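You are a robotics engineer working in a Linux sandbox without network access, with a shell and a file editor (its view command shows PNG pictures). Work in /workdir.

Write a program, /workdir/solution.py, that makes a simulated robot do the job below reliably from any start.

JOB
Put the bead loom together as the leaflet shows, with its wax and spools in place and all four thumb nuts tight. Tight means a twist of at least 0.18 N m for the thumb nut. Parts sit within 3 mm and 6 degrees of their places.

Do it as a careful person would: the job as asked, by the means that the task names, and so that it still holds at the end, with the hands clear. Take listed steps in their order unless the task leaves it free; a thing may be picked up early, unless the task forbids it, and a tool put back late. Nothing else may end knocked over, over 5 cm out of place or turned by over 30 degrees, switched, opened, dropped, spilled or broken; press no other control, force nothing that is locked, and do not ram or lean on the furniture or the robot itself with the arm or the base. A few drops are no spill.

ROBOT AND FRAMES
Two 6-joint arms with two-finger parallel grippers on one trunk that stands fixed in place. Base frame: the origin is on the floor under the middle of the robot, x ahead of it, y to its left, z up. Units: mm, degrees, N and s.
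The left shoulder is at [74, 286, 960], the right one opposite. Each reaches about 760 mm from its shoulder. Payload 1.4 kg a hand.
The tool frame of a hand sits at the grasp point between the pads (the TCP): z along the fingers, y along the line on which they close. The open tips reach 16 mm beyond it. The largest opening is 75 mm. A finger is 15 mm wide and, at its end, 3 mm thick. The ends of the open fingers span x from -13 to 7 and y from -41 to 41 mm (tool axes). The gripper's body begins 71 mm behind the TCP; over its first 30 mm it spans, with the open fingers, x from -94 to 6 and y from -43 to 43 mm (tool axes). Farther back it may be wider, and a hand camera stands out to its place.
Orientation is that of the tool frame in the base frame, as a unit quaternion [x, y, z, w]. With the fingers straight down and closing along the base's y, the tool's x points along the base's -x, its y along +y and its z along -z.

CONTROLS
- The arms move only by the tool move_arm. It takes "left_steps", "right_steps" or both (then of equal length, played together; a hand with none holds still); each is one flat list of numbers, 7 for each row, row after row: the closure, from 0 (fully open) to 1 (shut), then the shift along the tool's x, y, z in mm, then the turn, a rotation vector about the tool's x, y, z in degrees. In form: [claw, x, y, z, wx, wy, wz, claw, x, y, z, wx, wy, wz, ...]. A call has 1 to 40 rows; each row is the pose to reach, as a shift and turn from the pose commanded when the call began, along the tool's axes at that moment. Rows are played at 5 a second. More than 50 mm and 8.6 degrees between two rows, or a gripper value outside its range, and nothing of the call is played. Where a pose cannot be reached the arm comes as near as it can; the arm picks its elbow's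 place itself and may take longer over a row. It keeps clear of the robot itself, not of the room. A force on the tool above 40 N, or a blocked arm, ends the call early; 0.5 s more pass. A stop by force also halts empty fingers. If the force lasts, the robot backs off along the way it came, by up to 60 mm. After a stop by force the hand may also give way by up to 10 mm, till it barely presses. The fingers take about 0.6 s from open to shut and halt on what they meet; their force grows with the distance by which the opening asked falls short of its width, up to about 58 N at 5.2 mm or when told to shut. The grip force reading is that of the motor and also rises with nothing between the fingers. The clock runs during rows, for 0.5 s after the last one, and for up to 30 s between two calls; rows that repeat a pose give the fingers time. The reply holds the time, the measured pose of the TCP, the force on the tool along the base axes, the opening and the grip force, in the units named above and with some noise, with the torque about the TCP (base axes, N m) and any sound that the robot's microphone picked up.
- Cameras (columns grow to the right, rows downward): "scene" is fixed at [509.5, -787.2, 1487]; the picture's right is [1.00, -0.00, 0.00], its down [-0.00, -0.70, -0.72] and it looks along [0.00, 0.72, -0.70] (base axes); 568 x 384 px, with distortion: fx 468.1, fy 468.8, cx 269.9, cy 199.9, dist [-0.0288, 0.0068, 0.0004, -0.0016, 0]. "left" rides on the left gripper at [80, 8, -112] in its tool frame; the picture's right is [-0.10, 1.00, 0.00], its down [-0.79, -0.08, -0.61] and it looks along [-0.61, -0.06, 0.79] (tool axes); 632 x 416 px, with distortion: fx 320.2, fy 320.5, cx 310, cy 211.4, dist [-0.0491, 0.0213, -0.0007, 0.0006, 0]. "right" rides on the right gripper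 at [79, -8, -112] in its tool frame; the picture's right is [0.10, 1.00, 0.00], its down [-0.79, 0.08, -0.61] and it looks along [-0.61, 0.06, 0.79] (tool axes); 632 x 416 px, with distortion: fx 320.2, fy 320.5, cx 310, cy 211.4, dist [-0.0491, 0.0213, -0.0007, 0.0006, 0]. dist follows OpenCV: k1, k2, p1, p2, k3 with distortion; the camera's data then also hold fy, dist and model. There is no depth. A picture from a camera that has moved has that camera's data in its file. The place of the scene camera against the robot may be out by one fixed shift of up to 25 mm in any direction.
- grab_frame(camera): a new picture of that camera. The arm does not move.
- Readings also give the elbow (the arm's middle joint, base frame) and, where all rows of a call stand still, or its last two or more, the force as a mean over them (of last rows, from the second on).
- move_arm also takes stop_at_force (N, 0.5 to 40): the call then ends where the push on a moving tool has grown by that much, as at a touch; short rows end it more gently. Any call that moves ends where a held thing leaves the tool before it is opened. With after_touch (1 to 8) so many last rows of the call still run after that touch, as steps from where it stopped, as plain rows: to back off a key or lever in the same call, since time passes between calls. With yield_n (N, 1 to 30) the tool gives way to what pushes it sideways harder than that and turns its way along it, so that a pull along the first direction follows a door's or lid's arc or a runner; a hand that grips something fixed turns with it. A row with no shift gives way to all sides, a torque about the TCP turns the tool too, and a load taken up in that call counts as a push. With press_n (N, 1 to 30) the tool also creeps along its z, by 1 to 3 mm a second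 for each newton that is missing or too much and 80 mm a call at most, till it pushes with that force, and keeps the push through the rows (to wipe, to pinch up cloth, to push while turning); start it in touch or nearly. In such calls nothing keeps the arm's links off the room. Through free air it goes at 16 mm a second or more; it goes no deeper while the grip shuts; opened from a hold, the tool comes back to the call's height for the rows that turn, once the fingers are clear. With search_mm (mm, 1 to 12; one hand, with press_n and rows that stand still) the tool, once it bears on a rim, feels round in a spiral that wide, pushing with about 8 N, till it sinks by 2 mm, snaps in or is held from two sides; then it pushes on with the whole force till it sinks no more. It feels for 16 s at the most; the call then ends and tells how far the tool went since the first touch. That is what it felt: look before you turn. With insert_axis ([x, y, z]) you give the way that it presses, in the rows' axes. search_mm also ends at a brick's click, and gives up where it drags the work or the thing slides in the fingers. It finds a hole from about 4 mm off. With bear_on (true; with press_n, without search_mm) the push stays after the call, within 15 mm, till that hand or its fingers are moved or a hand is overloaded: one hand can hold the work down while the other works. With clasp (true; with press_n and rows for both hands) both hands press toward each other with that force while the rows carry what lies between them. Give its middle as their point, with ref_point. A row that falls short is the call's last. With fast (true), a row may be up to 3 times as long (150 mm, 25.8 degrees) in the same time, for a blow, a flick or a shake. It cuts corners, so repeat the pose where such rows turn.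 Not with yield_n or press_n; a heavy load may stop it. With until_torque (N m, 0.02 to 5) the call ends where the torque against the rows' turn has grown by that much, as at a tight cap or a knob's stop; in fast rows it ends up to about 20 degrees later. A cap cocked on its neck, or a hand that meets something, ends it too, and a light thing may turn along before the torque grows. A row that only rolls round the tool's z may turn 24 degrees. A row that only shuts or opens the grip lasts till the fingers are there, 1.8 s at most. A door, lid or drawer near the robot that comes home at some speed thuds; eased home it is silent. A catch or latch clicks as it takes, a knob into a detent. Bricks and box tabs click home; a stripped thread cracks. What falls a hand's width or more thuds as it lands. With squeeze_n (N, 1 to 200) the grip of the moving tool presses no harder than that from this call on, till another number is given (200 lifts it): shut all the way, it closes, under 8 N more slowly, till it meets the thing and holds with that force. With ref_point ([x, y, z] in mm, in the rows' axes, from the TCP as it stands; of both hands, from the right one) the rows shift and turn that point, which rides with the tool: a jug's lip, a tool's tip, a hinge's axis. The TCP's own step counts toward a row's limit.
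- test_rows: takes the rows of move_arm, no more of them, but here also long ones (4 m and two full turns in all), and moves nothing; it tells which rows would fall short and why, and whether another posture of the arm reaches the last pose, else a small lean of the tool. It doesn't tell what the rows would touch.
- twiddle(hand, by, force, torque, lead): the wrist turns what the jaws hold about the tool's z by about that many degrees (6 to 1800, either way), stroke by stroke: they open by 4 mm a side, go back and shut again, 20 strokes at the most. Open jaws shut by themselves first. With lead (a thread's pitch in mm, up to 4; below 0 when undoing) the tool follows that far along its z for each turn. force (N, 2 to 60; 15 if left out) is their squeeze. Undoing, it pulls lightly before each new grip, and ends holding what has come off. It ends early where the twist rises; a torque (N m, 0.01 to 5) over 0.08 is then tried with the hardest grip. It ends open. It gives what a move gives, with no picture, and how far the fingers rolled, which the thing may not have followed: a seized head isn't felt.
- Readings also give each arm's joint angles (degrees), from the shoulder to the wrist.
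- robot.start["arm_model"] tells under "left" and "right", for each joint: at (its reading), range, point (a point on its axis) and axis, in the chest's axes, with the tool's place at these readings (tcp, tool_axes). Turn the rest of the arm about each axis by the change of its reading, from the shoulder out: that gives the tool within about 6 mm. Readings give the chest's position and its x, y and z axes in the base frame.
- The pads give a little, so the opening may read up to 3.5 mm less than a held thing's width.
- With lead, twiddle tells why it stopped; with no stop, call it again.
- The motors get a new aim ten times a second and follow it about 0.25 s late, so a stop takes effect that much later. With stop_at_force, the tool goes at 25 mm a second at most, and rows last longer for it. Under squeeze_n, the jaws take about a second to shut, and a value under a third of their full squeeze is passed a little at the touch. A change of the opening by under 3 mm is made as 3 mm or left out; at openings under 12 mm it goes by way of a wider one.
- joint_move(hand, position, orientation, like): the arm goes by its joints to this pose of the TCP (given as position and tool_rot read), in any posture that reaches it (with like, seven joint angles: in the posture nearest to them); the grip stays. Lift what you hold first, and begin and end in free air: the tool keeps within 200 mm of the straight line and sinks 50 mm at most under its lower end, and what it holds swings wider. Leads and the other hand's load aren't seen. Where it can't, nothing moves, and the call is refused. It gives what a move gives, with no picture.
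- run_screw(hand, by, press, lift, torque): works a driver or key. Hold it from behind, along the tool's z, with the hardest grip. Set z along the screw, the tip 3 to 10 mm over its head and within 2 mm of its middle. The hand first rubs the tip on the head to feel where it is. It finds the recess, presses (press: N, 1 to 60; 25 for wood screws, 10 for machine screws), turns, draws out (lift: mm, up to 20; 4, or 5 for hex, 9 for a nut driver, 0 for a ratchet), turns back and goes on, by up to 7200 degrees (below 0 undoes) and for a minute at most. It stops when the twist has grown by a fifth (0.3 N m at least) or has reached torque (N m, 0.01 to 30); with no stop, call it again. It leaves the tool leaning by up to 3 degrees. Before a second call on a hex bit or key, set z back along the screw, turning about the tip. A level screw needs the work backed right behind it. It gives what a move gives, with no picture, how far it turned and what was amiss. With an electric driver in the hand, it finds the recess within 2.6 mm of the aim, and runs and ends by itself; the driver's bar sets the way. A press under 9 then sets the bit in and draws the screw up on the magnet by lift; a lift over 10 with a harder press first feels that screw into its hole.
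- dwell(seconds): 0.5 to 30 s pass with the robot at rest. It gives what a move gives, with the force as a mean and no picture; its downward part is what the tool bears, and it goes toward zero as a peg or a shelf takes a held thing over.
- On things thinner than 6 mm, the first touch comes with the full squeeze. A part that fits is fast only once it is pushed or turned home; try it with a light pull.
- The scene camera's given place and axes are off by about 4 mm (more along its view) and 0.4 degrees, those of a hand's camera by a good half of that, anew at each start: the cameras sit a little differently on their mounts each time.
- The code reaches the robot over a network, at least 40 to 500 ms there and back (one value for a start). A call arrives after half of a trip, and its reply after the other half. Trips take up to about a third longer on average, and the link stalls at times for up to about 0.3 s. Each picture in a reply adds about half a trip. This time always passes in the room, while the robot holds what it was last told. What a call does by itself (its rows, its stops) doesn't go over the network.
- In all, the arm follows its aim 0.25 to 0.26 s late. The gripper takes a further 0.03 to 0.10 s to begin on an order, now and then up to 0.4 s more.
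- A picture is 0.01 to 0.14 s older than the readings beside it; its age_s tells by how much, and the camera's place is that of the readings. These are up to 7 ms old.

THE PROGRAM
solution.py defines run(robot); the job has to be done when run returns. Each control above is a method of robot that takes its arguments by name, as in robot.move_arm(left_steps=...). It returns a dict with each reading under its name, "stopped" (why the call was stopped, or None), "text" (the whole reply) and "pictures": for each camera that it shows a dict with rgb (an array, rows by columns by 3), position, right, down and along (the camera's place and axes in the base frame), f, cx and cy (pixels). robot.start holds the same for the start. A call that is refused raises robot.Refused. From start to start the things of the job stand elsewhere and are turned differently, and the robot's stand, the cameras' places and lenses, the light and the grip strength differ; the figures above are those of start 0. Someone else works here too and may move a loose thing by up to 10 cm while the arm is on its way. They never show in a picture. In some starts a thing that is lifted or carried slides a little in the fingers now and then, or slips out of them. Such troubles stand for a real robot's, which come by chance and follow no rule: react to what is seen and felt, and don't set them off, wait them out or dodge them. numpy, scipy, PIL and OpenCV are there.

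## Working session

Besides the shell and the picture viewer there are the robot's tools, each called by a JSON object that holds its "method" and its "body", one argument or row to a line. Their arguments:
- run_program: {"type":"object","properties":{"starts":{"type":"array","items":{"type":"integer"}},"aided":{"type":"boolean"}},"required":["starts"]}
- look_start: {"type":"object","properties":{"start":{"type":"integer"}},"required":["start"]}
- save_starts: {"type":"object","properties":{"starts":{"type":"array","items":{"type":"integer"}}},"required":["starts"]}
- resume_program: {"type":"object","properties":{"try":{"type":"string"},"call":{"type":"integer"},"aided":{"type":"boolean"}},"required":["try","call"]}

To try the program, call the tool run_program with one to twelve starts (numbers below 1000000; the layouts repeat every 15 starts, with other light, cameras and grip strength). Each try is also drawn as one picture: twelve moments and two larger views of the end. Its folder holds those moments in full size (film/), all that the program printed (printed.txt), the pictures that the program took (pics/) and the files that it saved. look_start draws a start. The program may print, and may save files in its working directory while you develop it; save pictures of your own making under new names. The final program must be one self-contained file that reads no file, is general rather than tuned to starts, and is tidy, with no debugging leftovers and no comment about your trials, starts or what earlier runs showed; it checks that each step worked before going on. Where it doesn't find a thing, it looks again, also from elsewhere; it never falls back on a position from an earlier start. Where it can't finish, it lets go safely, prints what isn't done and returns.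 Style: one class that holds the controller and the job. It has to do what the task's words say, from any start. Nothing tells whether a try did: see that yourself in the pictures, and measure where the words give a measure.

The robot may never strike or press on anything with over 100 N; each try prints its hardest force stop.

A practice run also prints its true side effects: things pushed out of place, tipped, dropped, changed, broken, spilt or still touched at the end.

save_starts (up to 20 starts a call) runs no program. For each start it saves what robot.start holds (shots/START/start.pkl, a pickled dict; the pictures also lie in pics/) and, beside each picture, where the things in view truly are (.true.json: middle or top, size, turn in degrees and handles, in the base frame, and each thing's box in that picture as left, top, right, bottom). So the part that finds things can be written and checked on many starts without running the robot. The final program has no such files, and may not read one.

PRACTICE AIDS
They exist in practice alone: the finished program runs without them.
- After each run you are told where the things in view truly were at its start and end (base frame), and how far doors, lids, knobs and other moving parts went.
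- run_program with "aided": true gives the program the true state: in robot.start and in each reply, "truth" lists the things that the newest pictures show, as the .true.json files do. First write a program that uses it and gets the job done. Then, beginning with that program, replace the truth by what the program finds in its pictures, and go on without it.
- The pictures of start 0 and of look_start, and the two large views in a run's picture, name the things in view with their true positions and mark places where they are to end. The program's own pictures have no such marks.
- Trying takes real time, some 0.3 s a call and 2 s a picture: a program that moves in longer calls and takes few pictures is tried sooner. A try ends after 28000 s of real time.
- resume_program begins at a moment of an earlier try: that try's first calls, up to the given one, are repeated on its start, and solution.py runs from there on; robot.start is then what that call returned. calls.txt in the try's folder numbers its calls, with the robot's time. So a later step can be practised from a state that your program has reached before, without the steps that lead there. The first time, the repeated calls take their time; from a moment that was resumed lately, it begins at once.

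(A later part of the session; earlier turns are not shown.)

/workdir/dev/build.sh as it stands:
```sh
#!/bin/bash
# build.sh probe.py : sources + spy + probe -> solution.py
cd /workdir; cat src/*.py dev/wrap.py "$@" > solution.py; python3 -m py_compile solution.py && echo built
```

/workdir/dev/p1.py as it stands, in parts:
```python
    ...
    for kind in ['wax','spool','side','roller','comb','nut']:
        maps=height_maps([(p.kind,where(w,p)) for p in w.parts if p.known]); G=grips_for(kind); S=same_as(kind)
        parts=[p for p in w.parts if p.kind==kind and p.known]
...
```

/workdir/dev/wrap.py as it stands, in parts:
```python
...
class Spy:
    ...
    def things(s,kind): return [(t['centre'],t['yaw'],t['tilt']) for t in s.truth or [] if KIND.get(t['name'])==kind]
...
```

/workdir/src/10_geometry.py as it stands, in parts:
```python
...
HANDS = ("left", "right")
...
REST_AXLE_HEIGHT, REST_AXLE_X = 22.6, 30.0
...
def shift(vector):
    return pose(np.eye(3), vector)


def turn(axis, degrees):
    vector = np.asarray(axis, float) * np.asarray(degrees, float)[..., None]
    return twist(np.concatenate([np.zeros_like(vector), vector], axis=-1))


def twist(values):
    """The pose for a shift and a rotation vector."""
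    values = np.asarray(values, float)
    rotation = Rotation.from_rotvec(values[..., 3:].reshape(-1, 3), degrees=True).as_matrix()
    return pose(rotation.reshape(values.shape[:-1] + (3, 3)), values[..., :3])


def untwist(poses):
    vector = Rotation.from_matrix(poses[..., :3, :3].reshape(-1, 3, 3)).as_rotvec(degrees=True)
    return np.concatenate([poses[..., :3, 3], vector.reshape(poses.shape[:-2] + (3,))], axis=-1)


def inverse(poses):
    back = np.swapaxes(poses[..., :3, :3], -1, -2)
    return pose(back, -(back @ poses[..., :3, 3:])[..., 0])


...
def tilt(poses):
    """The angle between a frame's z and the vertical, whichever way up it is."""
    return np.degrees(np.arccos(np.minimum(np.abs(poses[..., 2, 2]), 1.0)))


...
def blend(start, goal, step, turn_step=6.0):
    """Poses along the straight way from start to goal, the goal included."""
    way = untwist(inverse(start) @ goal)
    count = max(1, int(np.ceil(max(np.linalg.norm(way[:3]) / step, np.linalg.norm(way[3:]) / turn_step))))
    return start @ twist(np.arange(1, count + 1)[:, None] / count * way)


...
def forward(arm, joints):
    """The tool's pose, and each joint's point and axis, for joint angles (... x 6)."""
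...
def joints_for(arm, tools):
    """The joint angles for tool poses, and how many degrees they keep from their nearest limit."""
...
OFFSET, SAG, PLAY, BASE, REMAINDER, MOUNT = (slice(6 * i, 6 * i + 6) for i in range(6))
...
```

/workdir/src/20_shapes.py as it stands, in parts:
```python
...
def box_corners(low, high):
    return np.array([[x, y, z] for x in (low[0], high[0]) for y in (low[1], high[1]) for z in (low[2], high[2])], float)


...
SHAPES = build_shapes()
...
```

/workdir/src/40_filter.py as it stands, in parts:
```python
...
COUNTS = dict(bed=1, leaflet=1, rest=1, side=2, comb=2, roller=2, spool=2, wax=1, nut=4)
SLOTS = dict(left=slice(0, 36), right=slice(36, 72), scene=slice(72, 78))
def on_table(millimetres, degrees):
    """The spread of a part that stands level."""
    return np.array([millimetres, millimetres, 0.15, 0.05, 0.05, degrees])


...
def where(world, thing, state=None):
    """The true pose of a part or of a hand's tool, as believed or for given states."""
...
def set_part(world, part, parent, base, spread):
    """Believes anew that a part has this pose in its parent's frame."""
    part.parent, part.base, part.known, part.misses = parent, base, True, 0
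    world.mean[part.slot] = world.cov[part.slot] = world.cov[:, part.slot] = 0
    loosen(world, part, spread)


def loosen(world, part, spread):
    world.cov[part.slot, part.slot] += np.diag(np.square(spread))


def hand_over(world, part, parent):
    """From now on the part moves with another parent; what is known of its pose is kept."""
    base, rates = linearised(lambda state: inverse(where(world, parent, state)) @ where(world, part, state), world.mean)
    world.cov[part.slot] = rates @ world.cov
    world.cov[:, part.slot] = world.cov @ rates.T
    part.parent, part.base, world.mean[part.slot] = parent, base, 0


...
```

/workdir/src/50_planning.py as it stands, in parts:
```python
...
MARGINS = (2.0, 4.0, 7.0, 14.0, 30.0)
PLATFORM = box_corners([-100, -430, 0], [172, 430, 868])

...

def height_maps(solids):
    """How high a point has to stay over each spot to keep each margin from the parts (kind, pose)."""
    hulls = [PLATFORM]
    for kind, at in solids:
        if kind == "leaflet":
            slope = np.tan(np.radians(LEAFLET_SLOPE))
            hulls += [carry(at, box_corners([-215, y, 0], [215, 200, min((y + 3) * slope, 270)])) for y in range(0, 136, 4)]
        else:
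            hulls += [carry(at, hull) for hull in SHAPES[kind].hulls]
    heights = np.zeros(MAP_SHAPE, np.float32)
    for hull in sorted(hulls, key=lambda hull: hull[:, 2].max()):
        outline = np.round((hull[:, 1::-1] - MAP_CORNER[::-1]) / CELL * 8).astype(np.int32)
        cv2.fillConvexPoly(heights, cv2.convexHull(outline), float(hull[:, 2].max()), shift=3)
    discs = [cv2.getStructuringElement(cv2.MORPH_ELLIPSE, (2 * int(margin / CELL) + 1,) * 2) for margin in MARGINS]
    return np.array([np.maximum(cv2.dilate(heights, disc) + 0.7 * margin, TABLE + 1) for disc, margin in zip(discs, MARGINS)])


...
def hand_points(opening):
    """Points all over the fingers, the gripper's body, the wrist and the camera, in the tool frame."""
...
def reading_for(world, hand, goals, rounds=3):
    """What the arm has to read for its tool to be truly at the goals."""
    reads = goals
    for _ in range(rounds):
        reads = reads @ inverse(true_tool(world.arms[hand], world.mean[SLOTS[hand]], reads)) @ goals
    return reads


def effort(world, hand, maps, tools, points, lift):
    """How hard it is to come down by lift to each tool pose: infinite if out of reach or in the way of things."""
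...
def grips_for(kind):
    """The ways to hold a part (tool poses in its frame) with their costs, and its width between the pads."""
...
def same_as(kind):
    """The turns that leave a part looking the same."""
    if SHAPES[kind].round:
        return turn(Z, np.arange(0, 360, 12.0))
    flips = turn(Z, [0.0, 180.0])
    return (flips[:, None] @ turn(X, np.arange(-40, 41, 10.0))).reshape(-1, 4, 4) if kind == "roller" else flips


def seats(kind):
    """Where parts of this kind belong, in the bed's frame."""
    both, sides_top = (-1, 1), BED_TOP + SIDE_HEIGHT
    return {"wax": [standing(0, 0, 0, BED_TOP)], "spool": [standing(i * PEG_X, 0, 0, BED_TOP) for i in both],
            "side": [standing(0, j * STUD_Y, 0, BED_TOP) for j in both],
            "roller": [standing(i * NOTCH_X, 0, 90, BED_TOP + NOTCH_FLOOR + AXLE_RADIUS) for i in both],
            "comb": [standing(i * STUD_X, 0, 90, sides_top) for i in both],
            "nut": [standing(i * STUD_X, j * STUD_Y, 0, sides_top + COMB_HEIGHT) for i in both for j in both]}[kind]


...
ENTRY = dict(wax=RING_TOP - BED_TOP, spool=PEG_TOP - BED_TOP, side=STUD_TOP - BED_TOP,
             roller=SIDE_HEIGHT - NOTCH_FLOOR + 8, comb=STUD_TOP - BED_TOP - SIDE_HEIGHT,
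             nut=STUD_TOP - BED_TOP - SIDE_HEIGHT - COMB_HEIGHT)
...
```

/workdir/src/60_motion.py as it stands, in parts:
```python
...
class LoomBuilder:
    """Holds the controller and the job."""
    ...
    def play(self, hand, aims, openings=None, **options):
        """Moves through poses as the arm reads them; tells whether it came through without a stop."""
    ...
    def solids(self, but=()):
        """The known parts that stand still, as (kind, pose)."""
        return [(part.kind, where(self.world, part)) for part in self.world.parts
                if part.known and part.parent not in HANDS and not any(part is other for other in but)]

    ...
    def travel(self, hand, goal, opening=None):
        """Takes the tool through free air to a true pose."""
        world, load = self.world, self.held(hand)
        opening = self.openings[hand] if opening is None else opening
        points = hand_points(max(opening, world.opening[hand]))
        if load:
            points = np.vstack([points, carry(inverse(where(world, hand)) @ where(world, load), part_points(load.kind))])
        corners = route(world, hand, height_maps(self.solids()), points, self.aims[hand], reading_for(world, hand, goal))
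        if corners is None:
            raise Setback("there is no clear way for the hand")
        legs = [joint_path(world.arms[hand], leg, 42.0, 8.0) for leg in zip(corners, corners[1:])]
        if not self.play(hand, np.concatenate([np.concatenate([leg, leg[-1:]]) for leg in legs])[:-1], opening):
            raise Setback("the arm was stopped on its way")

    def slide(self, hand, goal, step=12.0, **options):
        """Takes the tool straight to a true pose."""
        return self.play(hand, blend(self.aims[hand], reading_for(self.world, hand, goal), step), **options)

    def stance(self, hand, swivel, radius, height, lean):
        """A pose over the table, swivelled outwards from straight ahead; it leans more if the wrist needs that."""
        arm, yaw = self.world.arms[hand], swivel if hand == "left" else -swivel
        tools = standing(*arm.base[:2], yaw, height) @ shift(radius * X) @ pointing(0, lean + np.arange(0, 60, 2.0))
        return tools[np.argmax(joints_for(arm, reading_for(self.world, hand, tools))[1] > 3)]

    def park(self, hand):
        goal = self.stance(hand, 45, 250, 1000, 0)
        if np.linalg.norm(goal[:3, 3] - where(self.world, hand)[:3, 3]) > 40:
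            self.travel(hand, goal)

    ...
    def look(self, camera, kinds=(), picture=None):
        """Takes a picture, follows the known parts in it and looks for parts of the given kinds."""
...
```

{"method": "run_program", "body": {
  "starts": [13],
  "aided": true
}}

```text
start 13: the program ran to its end; ended at 218 s after 149 calls; force stops 0; side effects: none; picture: runs/007_start13/film.png
truly, at the start (base frame, mm): loom bed middle [360.0, -210.0, 784.0], turned -90.0 degrees; thread wax middle [258.0, -476.0, 750.0], turned 11.0 degrees; warp spool middle [385.0, -558.0, 760.0], turned -30.0 degrees; loom side middle [537.0, -26.0, 763.0], turned 91.0 degrees; warp roller middle [298.0, 121.0, 763.0], turned -100.0 degrees; comb bar middle [397.0, -448.0, 749.0], turned 64.0 degrees; warp spool middle [255.0, -571.0, 760.0], turned 71.0 degrees; loom side middle [520.0, -321.0, 763.0], turned -94.0 degrees; warp roller middle [287.0, 62.0, 763.0], turned -100.0 degrees; comb bar middle [485.0, -563.0, 749.0], turned 177.0 degrees; thumb nut middle [241.0, -224.0, 748.0], turned -4.0 degrees; thumb nut middle [209.0, -410.0, 748.0], turned 148.0 degrees; thumb nut middle [217.0, -278.0, 748.0], turned 119.0 degrees; thumb nut middle [241.0, -148.0, 748.0], turned -104.0 degrees; roller rest middle [293.0, 92.0, 753.0], turned -100.0 degrees
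truly, at the end (base frame, mm): loom bed middle [360.0, -210.0, 784.0], turned -90.0 degrees; thread wax middle [258.0, -476.0, 750.0], turned 11.0 degrees; warp spool middle [385.0, -558.0, 760.0], turned -30.0 degrees; loom side middle [537.0, -26.0, 763.0], turned 91.0 degrees; warp roller middle [298.0, 121.0, 763.0], turned -100.0 degrees; comb bar middle [397.0, -448.0, 749.0], turned 64.0 degrees; warp spool middle [255.0, -571.0, 760.0], turned 71.0 degrees; loom side middle [520.0, -321.0, 763.0], turned -94.0 degrees; warp roller middle [287.0, 62.0, 763.0], turned -100.0 degrees; comb bar middle [485.0, -563.0, 749.0], turned 177.0 degrees; thumb nut middle [241.0, -224.0, 748.0], turned -4.0 degrees; thumb nut middle [209.0, -410.0, 748.0], turned 148.0 degrees; thumb nut middle [217.0, -278.0, 748.0], turned 119.0 degrees; thumb nut middle [241.0, -148.0, 748.0], turned -104.0 degrees; leaflet middle [721.0, -183.0, 873.0], turned -85.0 degrees; roller rest middle [293.0, 92.0, 753.0], turned -100.0 degrees
0.06  0.07]
d.5
[[1.45 0.84 2.19 0.14 0.29 0.19]
 [0.75 0.64 0.94 0.1  0.13 0.15]
 [0.88 0.57 1.15 0.14 0.2  0.11]] 
 mean [ 0.46  0.5   0.73 -0.06  0.08 -0.09  0.28 -0.16  0.19  0.03  0.11  0.04]
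d.7
[[1.25 0.82 1.13 0.15 0.23 0.13]
 [0.89 0.66 0.89 0.09 0.12 0.07]
 [0.56 0.5  0.69 0.13 0.08 0.11]] 
 mean [ 0.69  0.48  0.7  -0.06  0.11 -0.04 -0.15  0.09  0.18  0.03  0.05 -0.04]
dcont
[[1.03 1.23 1.44 0.16 0.33 0.14]
 [0.82 0.94 1.86 0.12 0.17 0.12]
 [0.77 0.96 1.77 0.1  0.22 0.11]] 
 mean [-0.63  0.8  -1.72 -0.05 -0.1  -0.01 -0.71  0.85 -1.72 -0.05 -0.18 -0.05]
-280 0 0 slack0 at [] right hand would fall short: row 27, 28, 29, 30, 31, 32, 33, 34, 35, 36, 37, 38, 39, 40 (row 27: the arm would meet the robot's body; short by 4.0 mm and 0.0 degrees; no clear posture reaches the last pose from here)
-280 90 0 slack0 at [145] right hand would fall short: row 26, 27, 28, 29, 30, 31, 32, 33, 34, 35, 36, 37, 38, 39, 40 (row 26: the arm would meet the robot's body; short by 5.0 mm and 0.0 degrees; no clear posture reaches the last pose from here)
-280 90 -15 slack0 at [] right hand would fall short: row 29, 30, 31, 32, 33, 34, 35, 36, 37, 38, 39, 40 (row 29: the arm would meet the robot's body; short by 4.0 mm and 0.0 degrees; no clear posture reaches the last pose from here)
-280 0 -20 slack0 at [] right hand would fall short: row 36, 37, 38, 39, 40 (row 36: the arm would meet the robot's body; short by 6.0 mm and 0.0 degrees; no clear posture reaches the last pose from here)
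-100 0 0 slack0 at [] right hand would fall short: row 34, 35, 36, 37, 38, 39, 40 (row 34: the arm would meet the robot's body; short by 6.0 mm and 0.0 degrees; no clear posture reaches the last pose from here)
-100 -90 0 slack0 at [] right hand would fall short: row 26, 27, 28, 29, 30, 31, 32, 33, 34, 35, 36, 37, 38, 39, 40 (row 26: the arm would meet the robot's body; short by 6.0 mm and 0.0 degrees; no clear posture reaches the last pose from here)
-100 90 0 slack0 at [330] right hand would fall short: row 1, 2, 3, 4, 5, 6, 7, 8, 9, 10, 11, 12, 13, 14, 15, 16, 17, 18, 19, 20, 21, 22, 23, 24, 25, 26, 27, 28, 29, 30, 31, 32, 33, 34, 35, 36, 37, 38, 39, 40 (row 1: joint 6 at its end (1 is at the shoulder); short by 4.0 mm and 2.0 degrees; no clear posture reaches the last pose from here)
-480 0 0 slack0 at [] right hand would fall short: row 35, 36, 37, 38, 39, 40 (row 35: the arm would meet the robot's body; short by 8.0 mm and 0.0 degrees; another posture of the arm reaches the last pose)
```

```bash
cd /workdir && cat $(ls -d runs/* | tail -1)/printed.txt | cut -c1-520
```

```text
[('bed', array([ 364.9, -219.3])), ('leaflet', array([ 634.9, -203.5])), ('side', array([544.6, -36.6])), ('side', array([ 523.4, -332.6])), ('comb', array([ 487.3, -575. ])), ('comb', array([ 399.9, -458.4])), ('spool', array([ 387.4, -569.5])), ('spool', array([ 255.9, -581.1])), ('wax', array([ 260.1, -485.3])), ('nut', array([ 245.2, -155.9])), ('nut', array([ 245.3, -232.5])), ('nut', array([ 220., -287.])), ('nut', array([ 211.9, -415.5]))]
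step -0.90 [-0.55 -0.69 -0.92 -0.74 -0.64 -0.58] [-0.63 -0.68 -0.93 -0.69 -0.66 -0.61]
step -0.75 [-0.64 -0.76 -0.58 -0.99 -0.77 -0.66] [-0.63 -0.68 -0.63 -0.99 -0.76 -0.61]
step -0.60 [-0.58 -0.75 -0.65 -0.7  -0.73 -0.49] [-0.53 -0.78 -0.63 -0.69 -0.66 -0.51]
step -0.45 [-0.6  -0.72 -0.35 -0.7  -0.71 -0.51] [-0.63 -0.68 -0.43 -0.69 -0.66 -0.51]
step -0.30 [-0.36 -0.6  -0.37 -0.57 -0.43 -0.31] [-0.43 -0.58 -0.43 -0.49 -0.56 -0.41]
step -0.15 [-0.17 -0.43 -0.21 -0.34 -0.37 -0.24] [-0.23 -0.48 -0.23 -0.39 -0.36 -0.21]
step 0.00 [ 0.04 -0.33  0.15 -0.24 -0.19 -0.15] [-0.03 -0.28 -0.03 -0.09 -0.26 -0.21]
step 0.15 [ 0.1   0.04  0.14  0.21 -0.13 -0.1 ] [ 0.07  0.02  0.07  0.31 -0.16 -0.21]
step 0.30 [ 0.2   0.03  0.35  0.13 -0.23 -0.11] [ 0.17  0.02  0.37  0.11 -0.16 -0.11]
step 0.20 [ 0.17 -0.01  0.4   0.11 -0.24 -0.14] [ 0.17  0.02  0.27  0.21 -0.16 -0.11]
step 0.05 [ 0.03 -0.    0.12 -0.19 -0.28 -0.04] [-0.03  0.02  0.07 -0.09 -0.26 -0.11]
step -0.10 [ 0.02  0.13 -0.23  0.15 -0.28 -0.18] [-0.03  0.12 -0.23  0.11 -0.26 -0.11]
step -0.25 [-0.04  0.   -0.2  -0.1  -0.3  -0.11] [-0.03  0.02 -0.23 -0.09 -0.26 -0.11]
step -0.40 [-0.07 -0.07 -0.38 -0.43 -0.23 -0.15] [-0.13 -0.18 -0.23 -0.49 -0.26 -0.21]
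step -0.55 [-0.47 -0.31 -0.51 -0.59 -0.79 -0.5 ] [-0.43 -0.28 -0.53 -0.49 -0.76 -0.41]
step -0.70 [-0.58 -0.57 -0.39 -0.93 -0.61 -0.62] [-0.53 -0.48 -0.53 -0.89 -0.56 -0.51]
step -0.85 [-0.59 -0.6  -0.84 -0.89 -0.75 -0.5 ] [-0.63 -0.58 -0.93 -0.89 -0.76 -0.51]
wait [-0.55 -0.61 -0.75 -0.98 -0.64 -0.58]
wait [-0.55 -0.61 -0.75 -0.98 -0.64 -0.58]
wait [-0.55 -0.61 -0.75 -0.98 -0.64 -0.58]
ff
[[0.95 0.84 1.7  0.17 0.33 0.11]
 [0.7  0.54 0.97 0.14 0.22 0.13]
 [0.33 0.95 0.73 0.12 0.18 0.13]] 
 mean [ 0.48 -0.01  0.55 -0.09  0.12  0.    0.11  0.66  0.33 -0.07  0.07 -0.1 ]
int
[[1.22 1.27 1.29 0.2  0.25 0.16]
 [0.98 0.61 1.04 0.14 0.31 0.14]
 [1.13 0.39 0.87 0.13 0.33 0.19]] 
 mean [ 0.12  0.39 -0.12 -0.08 -0.08 -0.06 -0.49 -0.28  0.26  0.01  0.06  0.07]
d.5
[[1.45 0.84 2.19 0.14 0.29 0.19]
 [0.75 0.64 0.94 0.1  0.13 0.15]
 [0.88 0.57 1.15 0.14 0.2  0.11]] 
 mean [ 0.46  0.5   0.73 -0.06  0.08 -0.09  0.28 -0.16  0.19  0.03  0.11  0.04]
d.7
[[1.25 0.82 1.13 0.15 0.23 0.13]
 [0.89 0.66 0.89 0.09 0.12 0.07]
 [0.56 0.5  0.69 0.13 0.08 0.11]] 
 mean [ 0.69  0.48  0.7  -0.06  0.11 -0.04 -0.15  0.09  0.18  0.03  0.05 -0.04]
dcont
[[1.03 1.23 1.44 0.16 0.33 0.14]
 [0.82 0.94 1.86 0.12 0.17 0.12]
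 [0.77 0.96 1.77 0.1  0.22 0.11]] 
 mean [-0.63  0.8  -1.72 -0.05 -0.1  -0.01 -0.71  0.85 -1.72 -0.05 -0.18 -0.05]
-280 0 0 slack0 at [] right hand would fall short: row 27, 28, 29, 30, 31, 32, 33, 34, 35, 36, 37, 38, 39, 40 (row 27: the arm would meet the robot's body; short by 4.0 mm and 0.0 degrees; no clear posture reaches the last pose from here)
-280 90 0 slack0 at [145] right hand would fall short: row 26, 27, 28, 29, 30, 31, 32, 33, 34, 35, 36, 37, 38, 39, 40 (row 26: the arm would meet the robot's body; short by 5.0 mm and 0.0 degrees; no clear posture reaches the last pose from here)
-280 90 -15 slack0 at [] right hand would fall short: row 29, 30, 31, 32, 33, 34, 35, 36, 37, 38, 39, 40 (row 29: the arm would meet the robot's body; short by 4.0 mm and 0.0 degrees; no clear posture reaches the last pose from here)
-280 0 -20 slack0 at [] right hand would fall short: row 36, 37, 38, 39, 40 (row 36: the arm would meet the robot's body; short by 6.0 mm and 0.0 degrees; no clear posture reaches the last pose from here)
-100 0 0 slack0 at [] right hand would fall short: row 34, 35, 36, 37, 38, 39, 40 (row 34: the arm would meet the robot's body; short by 6.0 mm and 0.0 degrees; no clear posture reaches the last pose from here)
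-100 -90 0 slack0 at [] right hand would fall short: row 26, 27, 28, 29, 30, 31, 32, 33, 34, 35, 36, 37, 38, 39, 40 (row 26: the arm would meet the robot's body; short by 6.0 mm and 0.0 degrees; no clear posture reaches the last pose from here)
-100 90 0 slack0 at [330] right hand would fall short: row 1, 2, 3, 4, 5, 6, 7, 8, 9, 10, 11, 12, 13, 14, 15, 16, 17, 18, 19, 20, 21, 22, 23, 24, 25, 26, 27, 28, 29, 30, 31, 32, 33, 34, 35, 36, 37, 38, 39, 40 (row 1: joint 6 at its end (1 is at the shoulder); short by 4.0 mm and 2.0 degrees; no clear posture reaches the last pose from here)
-480 0 0 slack0 at [] right hand would fall short: row 35, 36, 37, 38, 39, 40 (row 35: the arm would meet the robot's body; short by 8.0 mm and 0.0 degrees; another posture of the arm reaches the last pose)
```

```bash
cd /workdir && python3 - <<'E'
s=open('src/50_planning.py').read()
s=s.replace("PLATFORM = box_corners([-100, -430, 0], [172, 430, 868])","PLATFORM = box_corners([-100, -425, 0], [164, 425, 858])")
s=s.replace('''def height_maps(solids):
    """How high a point has to stay over each spot to keep each margin from the parts (kind, pose)."""
    hulls = [PLATFORM]
''','''def height_maps(world, solids):
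    """How high a point has to stay over each spot to keep each margin from the robot and the parts (kind, pose)."""
    hulls = [PLATFORM + np.mean([world.mean[SLOTS[hand]][BASE][:3] for hand in HANDS], axis=0)]
''')
s=s.replace('''def seats(kind):''','''def approaches(kind):
    """The ways to meet a part: as it is held, or askew so that the closing fingers set it straight; and their costs."""
    alike = same_as(kind)
    if kind == "side":
        angles = np.array([0.0, 8, -8, 16, -16, 23, -23, 30, -30])
        askew = shift(32 * Z) @ turn(X, angles) @ shift(-32 * Z)
        return (alike[:, None] @ askew).reshape(-1, 4, 4), np.tile((angles / 10) ** 2, len(alike))
    return alike, np.zeros(len(alike))


def seats(kind):''')
open('src/50_planning.py','w').write(s)
s=open('src/60_motion.py').read()
s=s.replace("height_maps(self.solids())","height_maps(world, self.solids())")
open('src/60_motion.py','w').write(s)
E
sed -i 's/height_maps(\[/height_maps(w,[/' dev/p1.py
cat > dev/probe.py <<'E'
import os
SHAKE=np.array([.5,.5,-.6,1,1,1])
def survey(b):
    for c in ('scene','left','right'): b.look(c,[k for k in COUNTS if k!='roller' and (c!='scene' or not SHAPES[k].round)],b.robot.start['pictures'][c])
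    for h,o in (('left','right'),('right','left')):
        b.park(o)
        for sw in ((-40,0,35) if h=='right' else (10,-20,-45)):
            b.travel(h,b.stance(h,sw,290,975,-4),8.0); b.look(h,[k for k in COUNTS if k!='roller'])
    for p,j in zip([p for p in b.world.parts if p.kind=='roller'],(-1,1)):
        if b.rest.known: set_part(b.world,p,b.rest,shift([0,j*REST_AXLE_X,REST_AXLE_HEIGHT]),[3,.7,.5,0,.3,.5])
    print([(p.kind,where(b.world,p)[:2,3].round(1)) for p in b.world.parts if p.known])
def checkpoint(b,name):
    n=len(b.robot.log)-1+getattr(b,'n0',0); pickle.dump((b.world,b.aims,b.openings,n),open(f'ck_{name}.pkl','wb')); print('CHECKPOINT',name,'call',n,'t',b.robot.clock)
def restore(robot,path):
    b=LoomBuilder.__new__(LoomBuilder); b.robot=robot; b.reply=robot.start
    b.world,b.aims,b.openings,b.n0=pickle.load(open(path,'rb')); b.bed,b.leaflet,b.rest=b.world.parts[:3]
    for p in b.world.parts: p.model=SHAPES[p.kind]
    return b
def plan(b,kind,hands=HANDS,only=None,seat_only=None,leans=None):
    w=b.world; maps=height_maps(w,b.solids()); G=grips_for(kind); S=same_as(kind); SP,pen=approaches(kind); best=None
    if leans is not None: G.costs=G.costs+np.array([0 if min(abs(np.degrees(np.arctan2(g[0,2],-g[2,2]))-l) for l in leans)<1 else 99 for g in G.poses])
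    done=[p.base for p in w.parts if p.kind==kind and p.parent is b.bed]
    for h in hands:
        puts=[(seat,effort(w,h,maps,where(w,b.bed)@seat@S[:,None]@G.poses,hand_points(G.width+7),ENTRY[kind]+8)) for i,seat in enumerate(seats(kind)) if not any(np.linalg.norm(d[:2,3]-seat[:2,3])<10 for d in done) and seat_only in (None,i)]
        for p in w.parts:
            if p.kind!=kind or not p.known or p.parent is b.bed or (only and p is not only): continue
            take=effort(w,h,maps,where(w,p)@SP[:,None]@G.poses,hand_points(G.width+16),25)+pen[:,None]
            for seat,put in puts:
                c=take.min(0)+put.min(0)+G.costs; g=np.argmin(c)
                if best is None or c[g]<best.cost: best=Record(cost=c[g],hand=h,part=p,take=SP[take[:,g].argmin()]@G.poses[g],seat=seat,put=S[put[:,g].argmin()]@G.poses[g],grip=G.poses[g],width=G.width)
    print('PLAN',kind,best.hand,'cost %.1f'%best.cost,'lean %.0f'%tilt(best.grip),best.grip[:3,3],'seat',best.seat[:3,3]); return best
def settle(b,h,goal,amp=1.0):
    A=b.world.arms[h]; T=reading_for(b.world,h,goal); q=joints_for(A,T)[0]
    b.play(h,np.concatenate([blend(b.aims[h],T,12),forward(A,q+amp*np.repeat([1,-.8,.6,-.45,.3,-.15,0],1)[:,None]*SHAKE)[0]]))
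def rel(b,p,seat): 
    T=inverse(where(b.world,b.bed)@seat)@where(b.world,p); u=untwist(T)
    if p.model.round or p.kind=='roller':
        ax=T[:3,2 if p.model.round else 0]; return f'pos {T[:3,3]} axis {ax*57.3}'
    return f'pos {T[:3,3]} rot {untwist(T if T[0,0]>0 else T@turn(Z,180.))[3:]}'
def sup(b): return ' '.join(f'{p.kind}:{p.fit.support:.2f}/{p.fit.count}{"" if p.seen else "!"}' for p in b.world.parts if p.fit)
def pick(b,P,squeeze=25,extra=16):
    w=b.world;h=P.hand;p=P.part; b.park([o for o in HANDS if o!=h][0])
    up=max(45,p.model.body[3]+25)
    b.travel(h,shift(up*Z)@where(w,p)@P.take,P.width+extra); b.look(h,[p.kind]); print('  hover',sup(b))
    b.slide(h,shift((up-15)*Z)@where(w,p)@P.take); b.look(h,[p.kind])
    b.slide(h,where(w,p)@P.take,8); print('  at grasp err',untwist(inverse(where(w,p)@P.take)@where(w,h)))
    b.play(h,[b.aims[h]],0.,squeeze_n=squeeze); print('  width',w.opening[h],'force',b.reply[h+'_grasp_force'],b.robot.things(p.kind))
    loosen(w,p,[2,2,.2,.2,.2,1.5]); b.look(h); hand_over(w,p,h); print('  closed',sup(b),'in tool',untwist(inverse(P.take)@inverse(p.base)))
    loosen(w,p,[.3,.3,.3,.7,.7,.7]); b.slide(h,shift(up*Z)@where(w,h)); b.look(h); print('  lifted',sup(b),'in tool',untwist(inverse(P.take)@inverse(p.base@twist(w.mean[p.slot]))),b.robot.things(p.kind))
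def goal_for(b,P,up,off=(0,0)):
    w=b.world; p=P.part; inhand=inverse(where(w,P.hand))@where(w,p); S=same_as(p.kind)
    if p.model.round: S=turn(Z,np.arange(0,360,1.))
    if p.kind=='roller': S=(turn(Z,[0.,180.])[:,None]@turn(X,np.arange(-90,90,1.))).reshape(-1,4,4)
    c=S@inverse(inhand); k=np.argmax(np.einsum('nij,ij->n',c[:,:3,:3],P.put[:3,:3]))
    return shift(up*Z)@where(w,b.bed)@P.seat@shift([*off,0])@c[k]
def hover(b,P,off=(0,0)):
    h=P.hand; e=ENTRY[P.part.kind]
    b.travel(h,goal_for(b,P,e+30)); loosen(b.world,b.bed,on_table(1,.3)); b.look(h); print('  over',sup(b),rel(b,P.part,P.seat))
    settle(b,h,goal_for(b,P,e+8,off)); b.look(h); print('  near',sup(b),rel(b,P.part,P.seat))
def descend(b,P,levels,off=(0,0),step=3,**k):
    h=P.hand
    for z in levels:
        b.slide(h,goal_for(b,P,z,off),step,**k); print('   aim',z,rel(b,P.part,P.seat),'F',b.reply[h+'_contact_force'],b.robot.things(P.part.kind),b.robot.things('bed'))
def release(b,P,up=60):
    w=b.world;h=P.hand;p=P.part
    b.play(h,[b.aims[h]]*3,P.width+8); hand_over(w,p,b.bed); loosen(w,p,[1,1,1,1,1,1]); loosen(w,b.bed,on_table(2,1))
    b.slide(h,shift(up*Z)@where(w,h),15); b.look(h); print('  done',sup(b),rel(b,p,P.seat),b.robot.things(p.kind),b.robot.things('bed'))
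E
cat > dev/e4.py <<'E'
def main(robot):
    print(os.getcwd(),os.path.exists('/workdir/runs'))
    b=LoomBuilder(robot); survey(b); checkpoint(b,'survey')
    for kind in ['wax','spool','spool','side']:
        P=plan(b,kind,['right']); pick(b,P,40 if kind=='side' else 20); hover(b,P); checkpoint(b,kind); e=ENTRY[kind]
        descend(b,P,[e+2,e-2,e-6]+([e-20,20] if kind=='side' else [])+([0,-2] if e>7 else [-2]))
        release(b,P)
    checkpoint(b,'end')
E
dev/build.sh dev/probe.py dev/e4.py
```

```text
built
```

{"method": "run_program", "body": {
  "starts": [13],
  "aided": true
}}

```text
start 13: the program ran to its end; ended at 152 s after 101 calls; force stops 0; side effects: none; picture: runs/008_start13/film.png
truly, at the start (base frame, mm): loom bed middle [360.0, -210.0, 784.0], turned -90.0 degrees; thread wax middle [258.0, -476.0, 750.0], turned 11.0 degrees; warp spool middle [385.0, -558.0, 760.0], turned -30.0 degrees; loom side middle [537.0, -26.0, 763.0], turned 91.0 degrees; warp roller middle [298.0, 121.0, 763.0], turned -100.0 degrees; comb bar middle [397.0, -448.0, 749.0], turned 64.0 degrees; warp spool middle [255.0, -571.0, 760.0], turned 71.0 degrees; loom side middle [520.0, -321.0, 763.0], turned -94.0 degrees; warp roller middle [287.0, 62.0, 763.0], turned -100.0 degrees; comb bar middle [485.0, -563.0, 749.0], turned 177.0 degrees; thumb nut middle [241.0, -224.0, 748.0], turned -4.0 degrees; thumb nut middle [209.0, -410.0, 748.0], turned 148.0 degrees; thumb nut middle [217.0, -278.0, 748.0], turned 119.0 degrees; thumb nut middle [241.0, -148.0, 748.0], turned -104.0 degrees; roller rest middle [293.0, 92.0, 753.0], turned -100.0 degrees
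truly, at the end (base frame, mm): loom bed middle [360.0, -210.0, 784.0], turned -90.0 degrees; thread wax middle [360.0, -210.0, 768.0], turned 172.0 degrees; warp spool middle [360.0, -161.0, 778.0], turned -129.0 degrees; loom side middle [537.0, -26.0, 763.0], turned 91.0 degrees; warp roller middle [298.0, 121.0, 763.0], turned -100.0 degrees; comb bar middle [397.0, -448.0, 749.0], turned 64.0 degrees; warp spool middle [361.0, -259.0, 778.0], turned -81.0 degrees; loom side middle [310.0, -210.0, 781.0], turned -90.0 degrees; warp roller middle [287.0, 62.0, 763.0], turned -100.0 degrees; comb bar middle [485.0, -563.0, 749.0], turned 177.0 degrees; thumb nut middle [241.0, -224.0, 748.0], turned -4.0 degrees; thumb nut middle [209.0, -410.0, 748.0], turned 148.0 degrees; thumb nut middle [217.0, -278.0, 748.0], turned 119.0 degrees; thumb nut middle [241.0, -148.0, 748.0], turned -104.0 degrees; roller rest middle [293.0, 92.0, 753.0], turned -100.0 degrees; leaflet middle [721.0, -183.0, 873.0], turned -85.0 degrees
 bed:0.64/341 leaflet:0.78/69 rest:0.72/30 side:0.77/133 roller:0.64/26 spool:0.64/90 spool:0.65/130 wax:0.46/77 nut:0.65/36 in tool [-1.18  0.14 -1.64  0.07  0.23 -0.16]
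  lifted bed:0.62/460 leaflet:0.79/83 rest:0.82/49 side:0.78/133 roller:0.69/42 roller:0.55/14 spool:0.68/95 spool:0.70/118 wax:0.58/80 nut:0.70/44 nut:0.71/37 in tool [-1.11  0.09 -1.99  0.03  0.4  -0.16] [([537.0, -26.0, 763.0], 91.0, 0), ([518.0, -321.0, 824.0], -94.0, 1)]
  over bed:0.77/221 leaflet:0.71/29 side:0.71/131 side:0.77/291 spool:0.71/119 spool:0.84/19 wax:0.60/115 nut:0.76/58 nut:0.75/63 pos [ 0.82 -3.81 97.57] rot [-1.07  0.46 -0.12]
  near bed:0.73/232 leaflet:0.70/26 side:0.66/133 side:0.78/275 spool:0.71/125 spool:0.72/52 wax:0.61/122 nut:0.76/61 nut:0.73/68 pos [ 0.86 -1.21 77.09] rot [-0.2  -0.17  0.01]
CHECKPOINT side call 91 t 138.0
   aim 73.5 pos [ 0.74 -1.17 73.01] rot [-0.12 -0.09  0.  ] F [0.7, 0.1, -0.5] [([537.0, -26.0, 763.0], 91.0, 0), ([309.0, -211.0, 853.0], -90.0, 1)] [([360.0, -210.0, 784.0], -90.0, 0)]
   aim 69.5 pos [-0.16 -1.5  68.88] rot [-0.14 -0.09 -0.08] F [-3.4, -3.1, -2.4] [([537.0, -26.0, 763.0], 91.0, 0), ([309.0, -211.0, 849.0], -90.0, 1)] [([360.0, -210.0, 784.0], -90.0, 0)]
   aim 65.5 pos [ 0.3  -0.78 65.36] rot [-0.14 -0.1  -0.08] F [0.1, 0.1, -0.4] [([537.0, -26.0, 763.0], 91.0, 0), ([309.0, -211.0, 845.0], -90.0, 1)] [([360.0, -210.0, 784.0], -90.0, 0)]
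   aim 51.5 pos [-0.09 -0.46 51.14] rot [-0.3  -0.1   0.03] F [-0.3, -1.0, -0.3] [([537.0, -26.0, 763.0], 91.0, 0), ([310.0, -210.0, 831.0], -90.0, 1)] [([360.0, -210.0, 784.0], -90.0, 0)]
   aim 20 pos [ 0.46 -1.38 20.06] rot [-0.26 -0.2  -0.05] F [0.0, 0.2, -0.3] [([537.0, -26.0, 763.0], 91.0, 0), ([309.0, -211.0, 800.0], -90.0, 1)] [([360.0, -210.0, 784.0], -90.0, 0)]
   aim 0 pos [ 0.67 -0.45  1.54] rot [-0.3  -0.21 -0.12] F [-0.7, 1.7, 3.8] [([537.0, -26.0, 763.0], 91.0, 0), ([310.0, -210.0, 782.0], -90.0, 1)] [([360.0, -210.0, 784.0], -90.0, 0)]
   aim -2 pos [-0.04 -0.06  0.33] rot [-0.28 -0.21  0.04] F [0.3, -1.0, 3.0] [([537.0, -26.0, 763.0], 91.0, 0), ([310.0, -210.0, 781.0], -90.0, 0)] [([360.0, -210.0, 784.0], -90.0, 0)]
  done bed:0.73/373 leaflet:0.69/19 rest:0.83/24 side:0.77/245 side:0.78/254 roller:0.72/47 spool:0.70/134 spool:0.75/75 wax:0.62/132 nut:0.74/63 nut:0.72/72 nut:0.75/16 pos [-0.93  0.25 -0.53] rot [-0.13  0.91  0.2 ] [([537.0, -26.0, 763.0], 91.0, 0), ([310.0, -210.0, 781.0], -90.0, 0)] [([360.0, -210.0, 784.0], -90.0, 0)]
CHECKPOINT end call 101 t 151.4
```

```bash
cd /workdir && cat $(ls -d runs/* | tail -1)/printed.txt | cut -c1-260
```

```text
/workdir/runs/008_start13 True
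[('bed', array([ 367.5, -218.5])), ('leaflet', array([ 638.5, -202.3])), ('rest', array([303.5,  85.4])), ('side', array([ 526.1, -331.5])), ('side', array([546.8, -37.2])), ('comb', array([ 489.1, -574.3])), ('comb', array([ 402. , -457.6])), ('roller', array
CHECKPOINT survey call 14 t 29.6
PLAN wax right cost 0.9 lean 0 [-3.   0.  24.5] seat [ 0.   0.  16.5]
  hover bed:0.43/41 side:0.74/20 comb:0.81/83 comb:0.78/260 spool:0.70/62 wax:0.68/143 nut:0.84/20
  at grasp err [-1.39  0.03 -2.05 -0.13 -0.11  0.02]
  width 31.0 force 16.7 [([258.0, -475.0, 750.0], 11.0, 0)]
  closed comb:0.81/124 comb:0.73/295 wax:0.74/114 nut:0.77/32 in tool [ 0.11  0.03  0.37  0.02  0.16 -0.08]
  lifted bed:0.56/33 side:0.70/16 comb:0.82/114 comb:0.78/265 wax:0.77/115 nut:0.83/20 in tool [ 0.04  0.13  0.43  0.08  0.34 -0.06] [([258.0, -475.0, 790.0], 11.0, 0)]
  over bed:0.74/333 leaflet:0.76/40 side:0.72/86 side:0.77/220 wax:0.68/114 nut:0.75/64 nut:0.72/72 nut:0.69/71 pos [ 1.6  -1.92 38.35] axis [ 0.12  0.07 57.3 ]
  near bed:0.75/349 side:0.80/35 side:0.80/174 wax:0.70/112 nut:0.71/69 nut:0.68/76 nut:0.57/34 pos [ 0.74 -1.   12.88] axis [-0.18  0.25 57.3 ]
CHECKPOINT wax call 27 t 48.0
   aim 7.5 pos [-0.86  0.48  8.72] axis [-0.1   0.19 57.3 ] F [-0.2, 0.2, 0.9] [([361.0, -211.0, 775.0], 172.0, 0)] [([360.0, -210.0, 784.0], -90.0, 0)]
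   aim 3.5 pos [-0.76  0.74  5.57] axis [ 0.06  0.03 57.3 ] F [-2.6, -1.5, 1.9] [([361.0, -211.0, 772.0], 172.0, 0)] [([360.0, -210.0, 784.0], -90.0, 0)]
   aim -0.5 pos [-0.54  0.49  4.01] axis [ 0.06 -0.13 57.3 ] F [-0.7, -0.8, 2.4] [([360.0, -210.0, 770.0], 172.0, 0)] [([360.0, -210.0, 784.0], -90.0, 0)]
   aim -2 pos [-0.54  0.26  1.97] axis [ 0.14 -0.36 57.3 ] F [-0.5, 0.2, 2.6] [([360.0, -210.0, 768.0], 172.0, 0)] [([360.0, -210.0, 784.0], -90.0, 0)]
  done bed:0.75/321 leaflet:0.78/47 side:0.68/118 side:0.73/203 wax:0.78/113 nut:0.75/61 nut:0.72/68 nut:0.68/68 pos [-1.38  0.15 -0.66] axis [-0.85  0.55 57.29] [([360.0, -210.0, 768.0], 172.0, 0)] [([360.0, -210.0, 784.0], -90.0, 0)]
PLAN spool right cost 1.0 lean 0 [-3.   0.  35.3] seat [49.   0.  16.5]
  hover spool:0.73/33 spool:0.70/140
  at grasp err [ 0.73  1.65 -2.22 -0.27 -0.01 -0.33]
  width 26.2 force 16.8 [([385.0, -558.0, 760.0], -30.0, 0), ([256.0, -572.0, 760.0], 70.0, 0)]
  closed spool:0.77/42 spool:0.74/114 in tool [ 0.79  0.02 -0.4   0.01  0.02  0.1 ]
  lifted spool:0.76/113 in tool [ 0.87  0.08 -0.43 -0.08  0.6   0.09] [([385.0, -558.0, 760.0], -30.0, 0), ([255.0, -570.0, 820.0], 70.0, 0)]
  over bed:0.77/319 leaflet:0.85/51 side:0.74/228 side:0.63/89 spool:0.71/113 nut:0.76/57 nut:0.74/64 nut:0.74/67 pos [-0.12 -0.86 53.79] axis [ 0.36  0.29 57.3 ]
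  near bed:0.76/295 leaflet:0.86/48 side:0.72/224 side:0.63/91 spool:0.70/113 wax:0.75/25 nut:0.75/59 nut:0.73/69 nut:0.67/71 pos [-0.76  0.85 29.72] axis [ 0.15 -0.06 57.3 ]
CHECKPOINT spool call 49 t 81.7
   aim 24.5 pos [-0.77  1.64 25.87] axis [ 0.29 -0.24 57.3 ] F [-0.2, -0.1, 1.6] [([385.0, -558.0, 760.0], -30.0, 0), ([361.0, -259.0, 803.0], -80.0, 1)] [([360.0, -210.0, 784.0], -90.0, 0)]
   aim 20.5 pos [-0.18  0.31 22.02] axis [ 0.22 -0.16 57.3 ] F [0.4, 1.2, 1.4] [([385.0, -558.0, 760.0], -30.0, 0), ([360.0, -260.0, 799.0], -80.0, 1)] [([360.0, -210.0, 784.0], -90.0, 0)]
   aim 16.5 pos [-0.58  0.51 20.89] axis [ 0.23 -0.16 57.3 ] F [-0.1, -0.5, 2.6] [([385.0, -558.0, 760.0], -30.0, 0), ([360.0, -260.0, 798.0], -80.0, 1)] [([360.0, -210.0, 784.0], -90.0, 0)]
   aim 0 pos [-1.06 -0.01  1.84] axis [ 0.24 -0.16 57.3 ] F [-3.5, -0.2, 1.7] [([385.0, -558.0, 760.0], -30.0, 0), ([360.0, -259.0, 779.0], -81.0, 0)] [([360.0, -210.0, 784.0], -90.0, 0)]
   aim -2 pos [-0.08  0.79  0.18] axis [ 0.22 -0.32 57.3 ] F [1.5, 1.4, 4.3] [([385.0, -558.0, 760.0], -30.0, 0), ([360.0, -259.0, 778.0], -81.0, 1)] [([360.0, -210.0, 784.0], -90.0, 0)]
  done bed:0.75/359 leaflet:0.86/47 side:0.74/230 side:0.60/78 spool:0.73/121 wax:0.68/115 nut:0.76/58 nut:0.74/64 nut:0.74/64 pos [-1.42  0.98 -0.17] axis [ 0.48 -0.28 57.3 ] [([385.0, -558.0, 760.0], -30.0, 0), ([361.0, -259.0, 778.0], -81.0, 0)] [([360.0, -
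PLAN spool right cost 1.1 lean 0 [-3.   0.  35.3] seat [-49.    0.   16.5]
  hover bed:0.70/229 rest:0.79/55 side:0.77/45 comb:0.77/169 comb:0.79/136 roller:0.63/26 spool:0.75/138 spool:0.50/23 wax:0.63/25 nut:0.75/33 nut:0.73/42 nut:0.69/16 nut:0.68/22
  at grasp err [-0.81 -0.26 -2.73 -0.03 -0.11 -0.25]
  width 25.9 force 17.1 [([385.0, -558.0, 760.0], -29.0, 0), ([361.0, -259.0, 778.0], -81.0, 0)]
  closed bed:0.68/129 comb:0.75/184 comb:0.81/96 spool:0.77/120 spool:0.71/36 in tool [-1.68  0.04 -0.5   0.14  0.16 -0.3 ]
  lifted bed:0.70/237 rest:0.78/51 side:0.80/16 comb:0.77/196 comb:0.79/129 roller:0.60/19 spool:0.75/120 spool:0.68/84 wax:0.67/27 nut:0.73/33 nut:0.71/42 nut:0.68/16 nut:0.72/22 in tool [-1.66  0.01 -0.48 -0.12  0.61 -0.33] [([384.0, -557.0, 819.0], -29.0, 0
  over bed:0.74/439 leaflet:0.72/50 side:0.46/51 side:0.72/204 comb:0.78/38 spool:0.70/122 spool:0.67/56 wax:0.70/63 nut:0.69/68 nut:0.66/57 pos [ 0.76  0.27 52.58] axis [-0.23 -0.69 57.3 ]
  near bed:0.75/445 leaflet:0.85/43 side:0.69/24 side:0.72/207 comb:0.80/40 spool:0.75/123 spool:0.62/30 wax:0.69/56 nut:0.67/70 nut:0.68/35 pos [ 0.17  0.83 30.42] axis [ 0.17 -0.12 57.3 ]
CHECKPOINT spool call 70 t 110.0
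   aim 24.5 pos [-0.19  1.82 26.49] axis [ 0.17 -0.12 57.3 ] F [0.3, 0.3, -0.1] [([361.0, -161.0, 803.0], -129.0, 2), ([361.0, -259.0, 778.0], -81.0, 0)] [([360.0, -210.0, 784.0], -90.0, 0)]
   aim 20.5 pos [-0.08  1.51 23.03] axis [ 0.22 -0.26 57.3 ] F [0.8, 1.2, 1.1] [([361.0, -161.0, 800.0], -129.0, 2), ([361.0, -259.0, 778.0], -81.0, 0)] [([360.0, -210.0, 784.0], -90.0, 0)]
   aim 16.5 pos [-0.48  1.   20.91] axis [ 0.22 -0.26 57.3 ] F [-0.2, 0.0, 1.8] [([361.0, -161.0, 798.0], -129.0, 1), ([361.0, -259.0, 778.0], -81.0, 0)] [([360.0, -210.0, 784.0], -90.0, 0)]
   aim 0 pos [-0.13  0.81  1.65] axis [ 0.17 -0.09 57.3 ] F [-0.4, 0.3, 1.0] [([360.0, -161.0, 779.0], -129.0, 1), ([361.0, -259.0, 778.0], -81.0, 0)] [([360.0, -210.0, 784.0], -90.0, 0)]
   aim -2 pos [-0.65  0.7   1.34] axis [ 0.17 -0.09 57.3 ] F [-1.2, -1.6, 2.6] [([360.0, -161.0, 778.0], -129.0, 1), ([361.0, -259.0, 778.0], -81.0, 0)] [([360.0, -210.0, 784.0], -90.0, 0)]
  done bed:0.75/436 leaflet:0.86/47 side:0.68/31 side:0.73/204 comb:0.77/15 spool:0.73/139 spool:0.66/27 wax:0.63/92 nut:0.71/63 nut:0.68/59 pos [0.52 1.21 0.17] axis [-0.71 -0.6  57.29] [([360.0, -161.0, 778.0], -129.0, 0), ([361.0, -259.0, 778.0], -81.0, 0)]
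PLAN side right cost 1.0 lean 14 [-4.85  0.   38.98] seat [  0.  -50.   16.5]
  hover bed:0.58/432 leaflet:0.77/68 rest:0.81/33 side:0.77/258 side:0.64/154 roller:0.64/19 spool:0.66/92 spool:0.67/115 wax:0.59/86 nut:0.72/44 nut:0.73/37
  at grasp err [-3.05 -0.98 -3.11  0.34  0.26 -0.47]
  width 17.6 force 36.3 [([537.0, -26.0, 763.0], 91.0, 0), ([520.0, -321.0, 763.0], -94.0, 0)]
  closed bed:0.64/341 leaflet:0.78/69 rest:0.72/30 side:0.77/133 roller:0.64/26 spool:0.64/90 spool:0.65/130 wax:0.46/77 nut:0.65/36 in tool [-1.18  0.14 -1.64  0.07  0.23 -0.16]
  lifted bed:0.62/460 leaflet:0.79/83 rest:0.82/49 side:0.78/133 roller:0.69/42 roller:0.55/14 spool:0.68/95 spool:0.70/118 wax:0.58/80 nut:0.70/44 nut:0.71/37 in tool [-1.11  0.09 -1.99  0.03  0.4  -0.16] [([537.0, -26.0, 763.0], 91.0, 0), ([518.0, -321.0, 82
  over bed:0.77/221 leaflet:0.71/29 side:0.71/131 side:0.77/291 spool:0.71/119 spool:0.84/19 wax:0.60/115 nut:0.76/58 nut:0.75/63 pos [ 0.82 -3.81 97.57] rot [-1.07  0.46 -0.12]
  near bed:0.73/232 leaflet:0.70/26 side:0.66/133 side:0.78/275 spool:0.71/125 spool:0.72/52 wax:0.61/122 nut:0.76/61 nut:0.73/68 pos [ 0.86 -1.21 77.09] rot [-0.2  -0.17  0.01]
CHECKPOINT side call 91 t 138.0
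   aim 73.5 pos [ 0.74 -1.17 73.01] rot [-0.12 -0.09  0.  ] F [0.7, 0.1, -0.5] [([537.0, -26.0, 763.0], 91.0, 0), ([309.0, -211.0, 853.0], -90.0, 1)] [([360.0, -210.0, 784.0], -90.0, 0)]
   aim 69.5 pos [-0.16 -1.5  68.88] rot [-0.14 -0.09 -0.08] F [-3.4, -3.1, -2.4] [([537.0, -26.0, 763.0], 91.0, 0), ([309.0, -211.0, 849.0], -90.0, 1)] [([360.0, -210.0, 784.0], -90.0, 0)]
   aim 65.5 pos [ 0.3  -0.78 65.36] rot [-0.14 -0.1  -0.08] F [0.1, 0.1, -0.4] [([537.0, -26.0, 763.0], 91.0, 0), ([309.0, -211.0, 845.0], -90.0, 1)] [([360.0, -210.0, 784.0], -90.0, 0)]
   aim 51.5 pos [-0.09 -0.46 51.14] rot [-0.3  -0.1   0.03] F [-0.3, -1.0, -0.3] [([537.0, -26.0, 763.0], 91.0, 0), ([310.0, -210.0, 831.0], -90.0, 1)] [([360.0, -210.0, 784.0], -90.0, 0)]
   aim 20 pos [ 0.46 -1.38 20.06] rot [-0.26 -0.2  -0.05] F [0.0, 0.2, -0.3] [([537.0, -26.0, 763.0], 91.0, 0), ([309.0, -211.0, 800.0], -90.0, 1)] [([360.0, -210.0, 784.0], -90.0, 0)]
   aim 0 pos [ 0.67 -0.45  1.54] rot [-0.3  -0.21 -0.12] F [-0.7, 1.7, 3.8] [([537.0, -26.0, 763.0], 91.0, 0), ([310.0, -210.0, 782.0], -90.0, 1)] [([360.0, -210.0, 784.0], -90.0, 0)]
   aim -2 pos [-0.04 -0.06  0.33] rot [-0.28 -0.21  0.04] F [0.3, -1.0, 3.0] [([537.0, -26.0, 763.0], 91.0, 0), ([310.0, -210.0, 781.0], -90.0, 0)] [([360.0, -210.0, 784.0], -90.0, 0)]
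  done bed:0.73/373 leaflet:0.69/19 rest:0.83/24 side:0.77/245 side:0.78/254 roller:0.72/47 spool:0.70/134 spool:0.75/75 wax:0.62/132 nut:0.74/63 nut:0.72/72 nut:0.75/16 pos [-0.93  0.25 -0.53] rot [-0.13  0.91  0.2 ] [([537.0, -26.0, 763.0], 91.0, 0), ([310.0
CHECKPOINT end call 101 t 151.4
```

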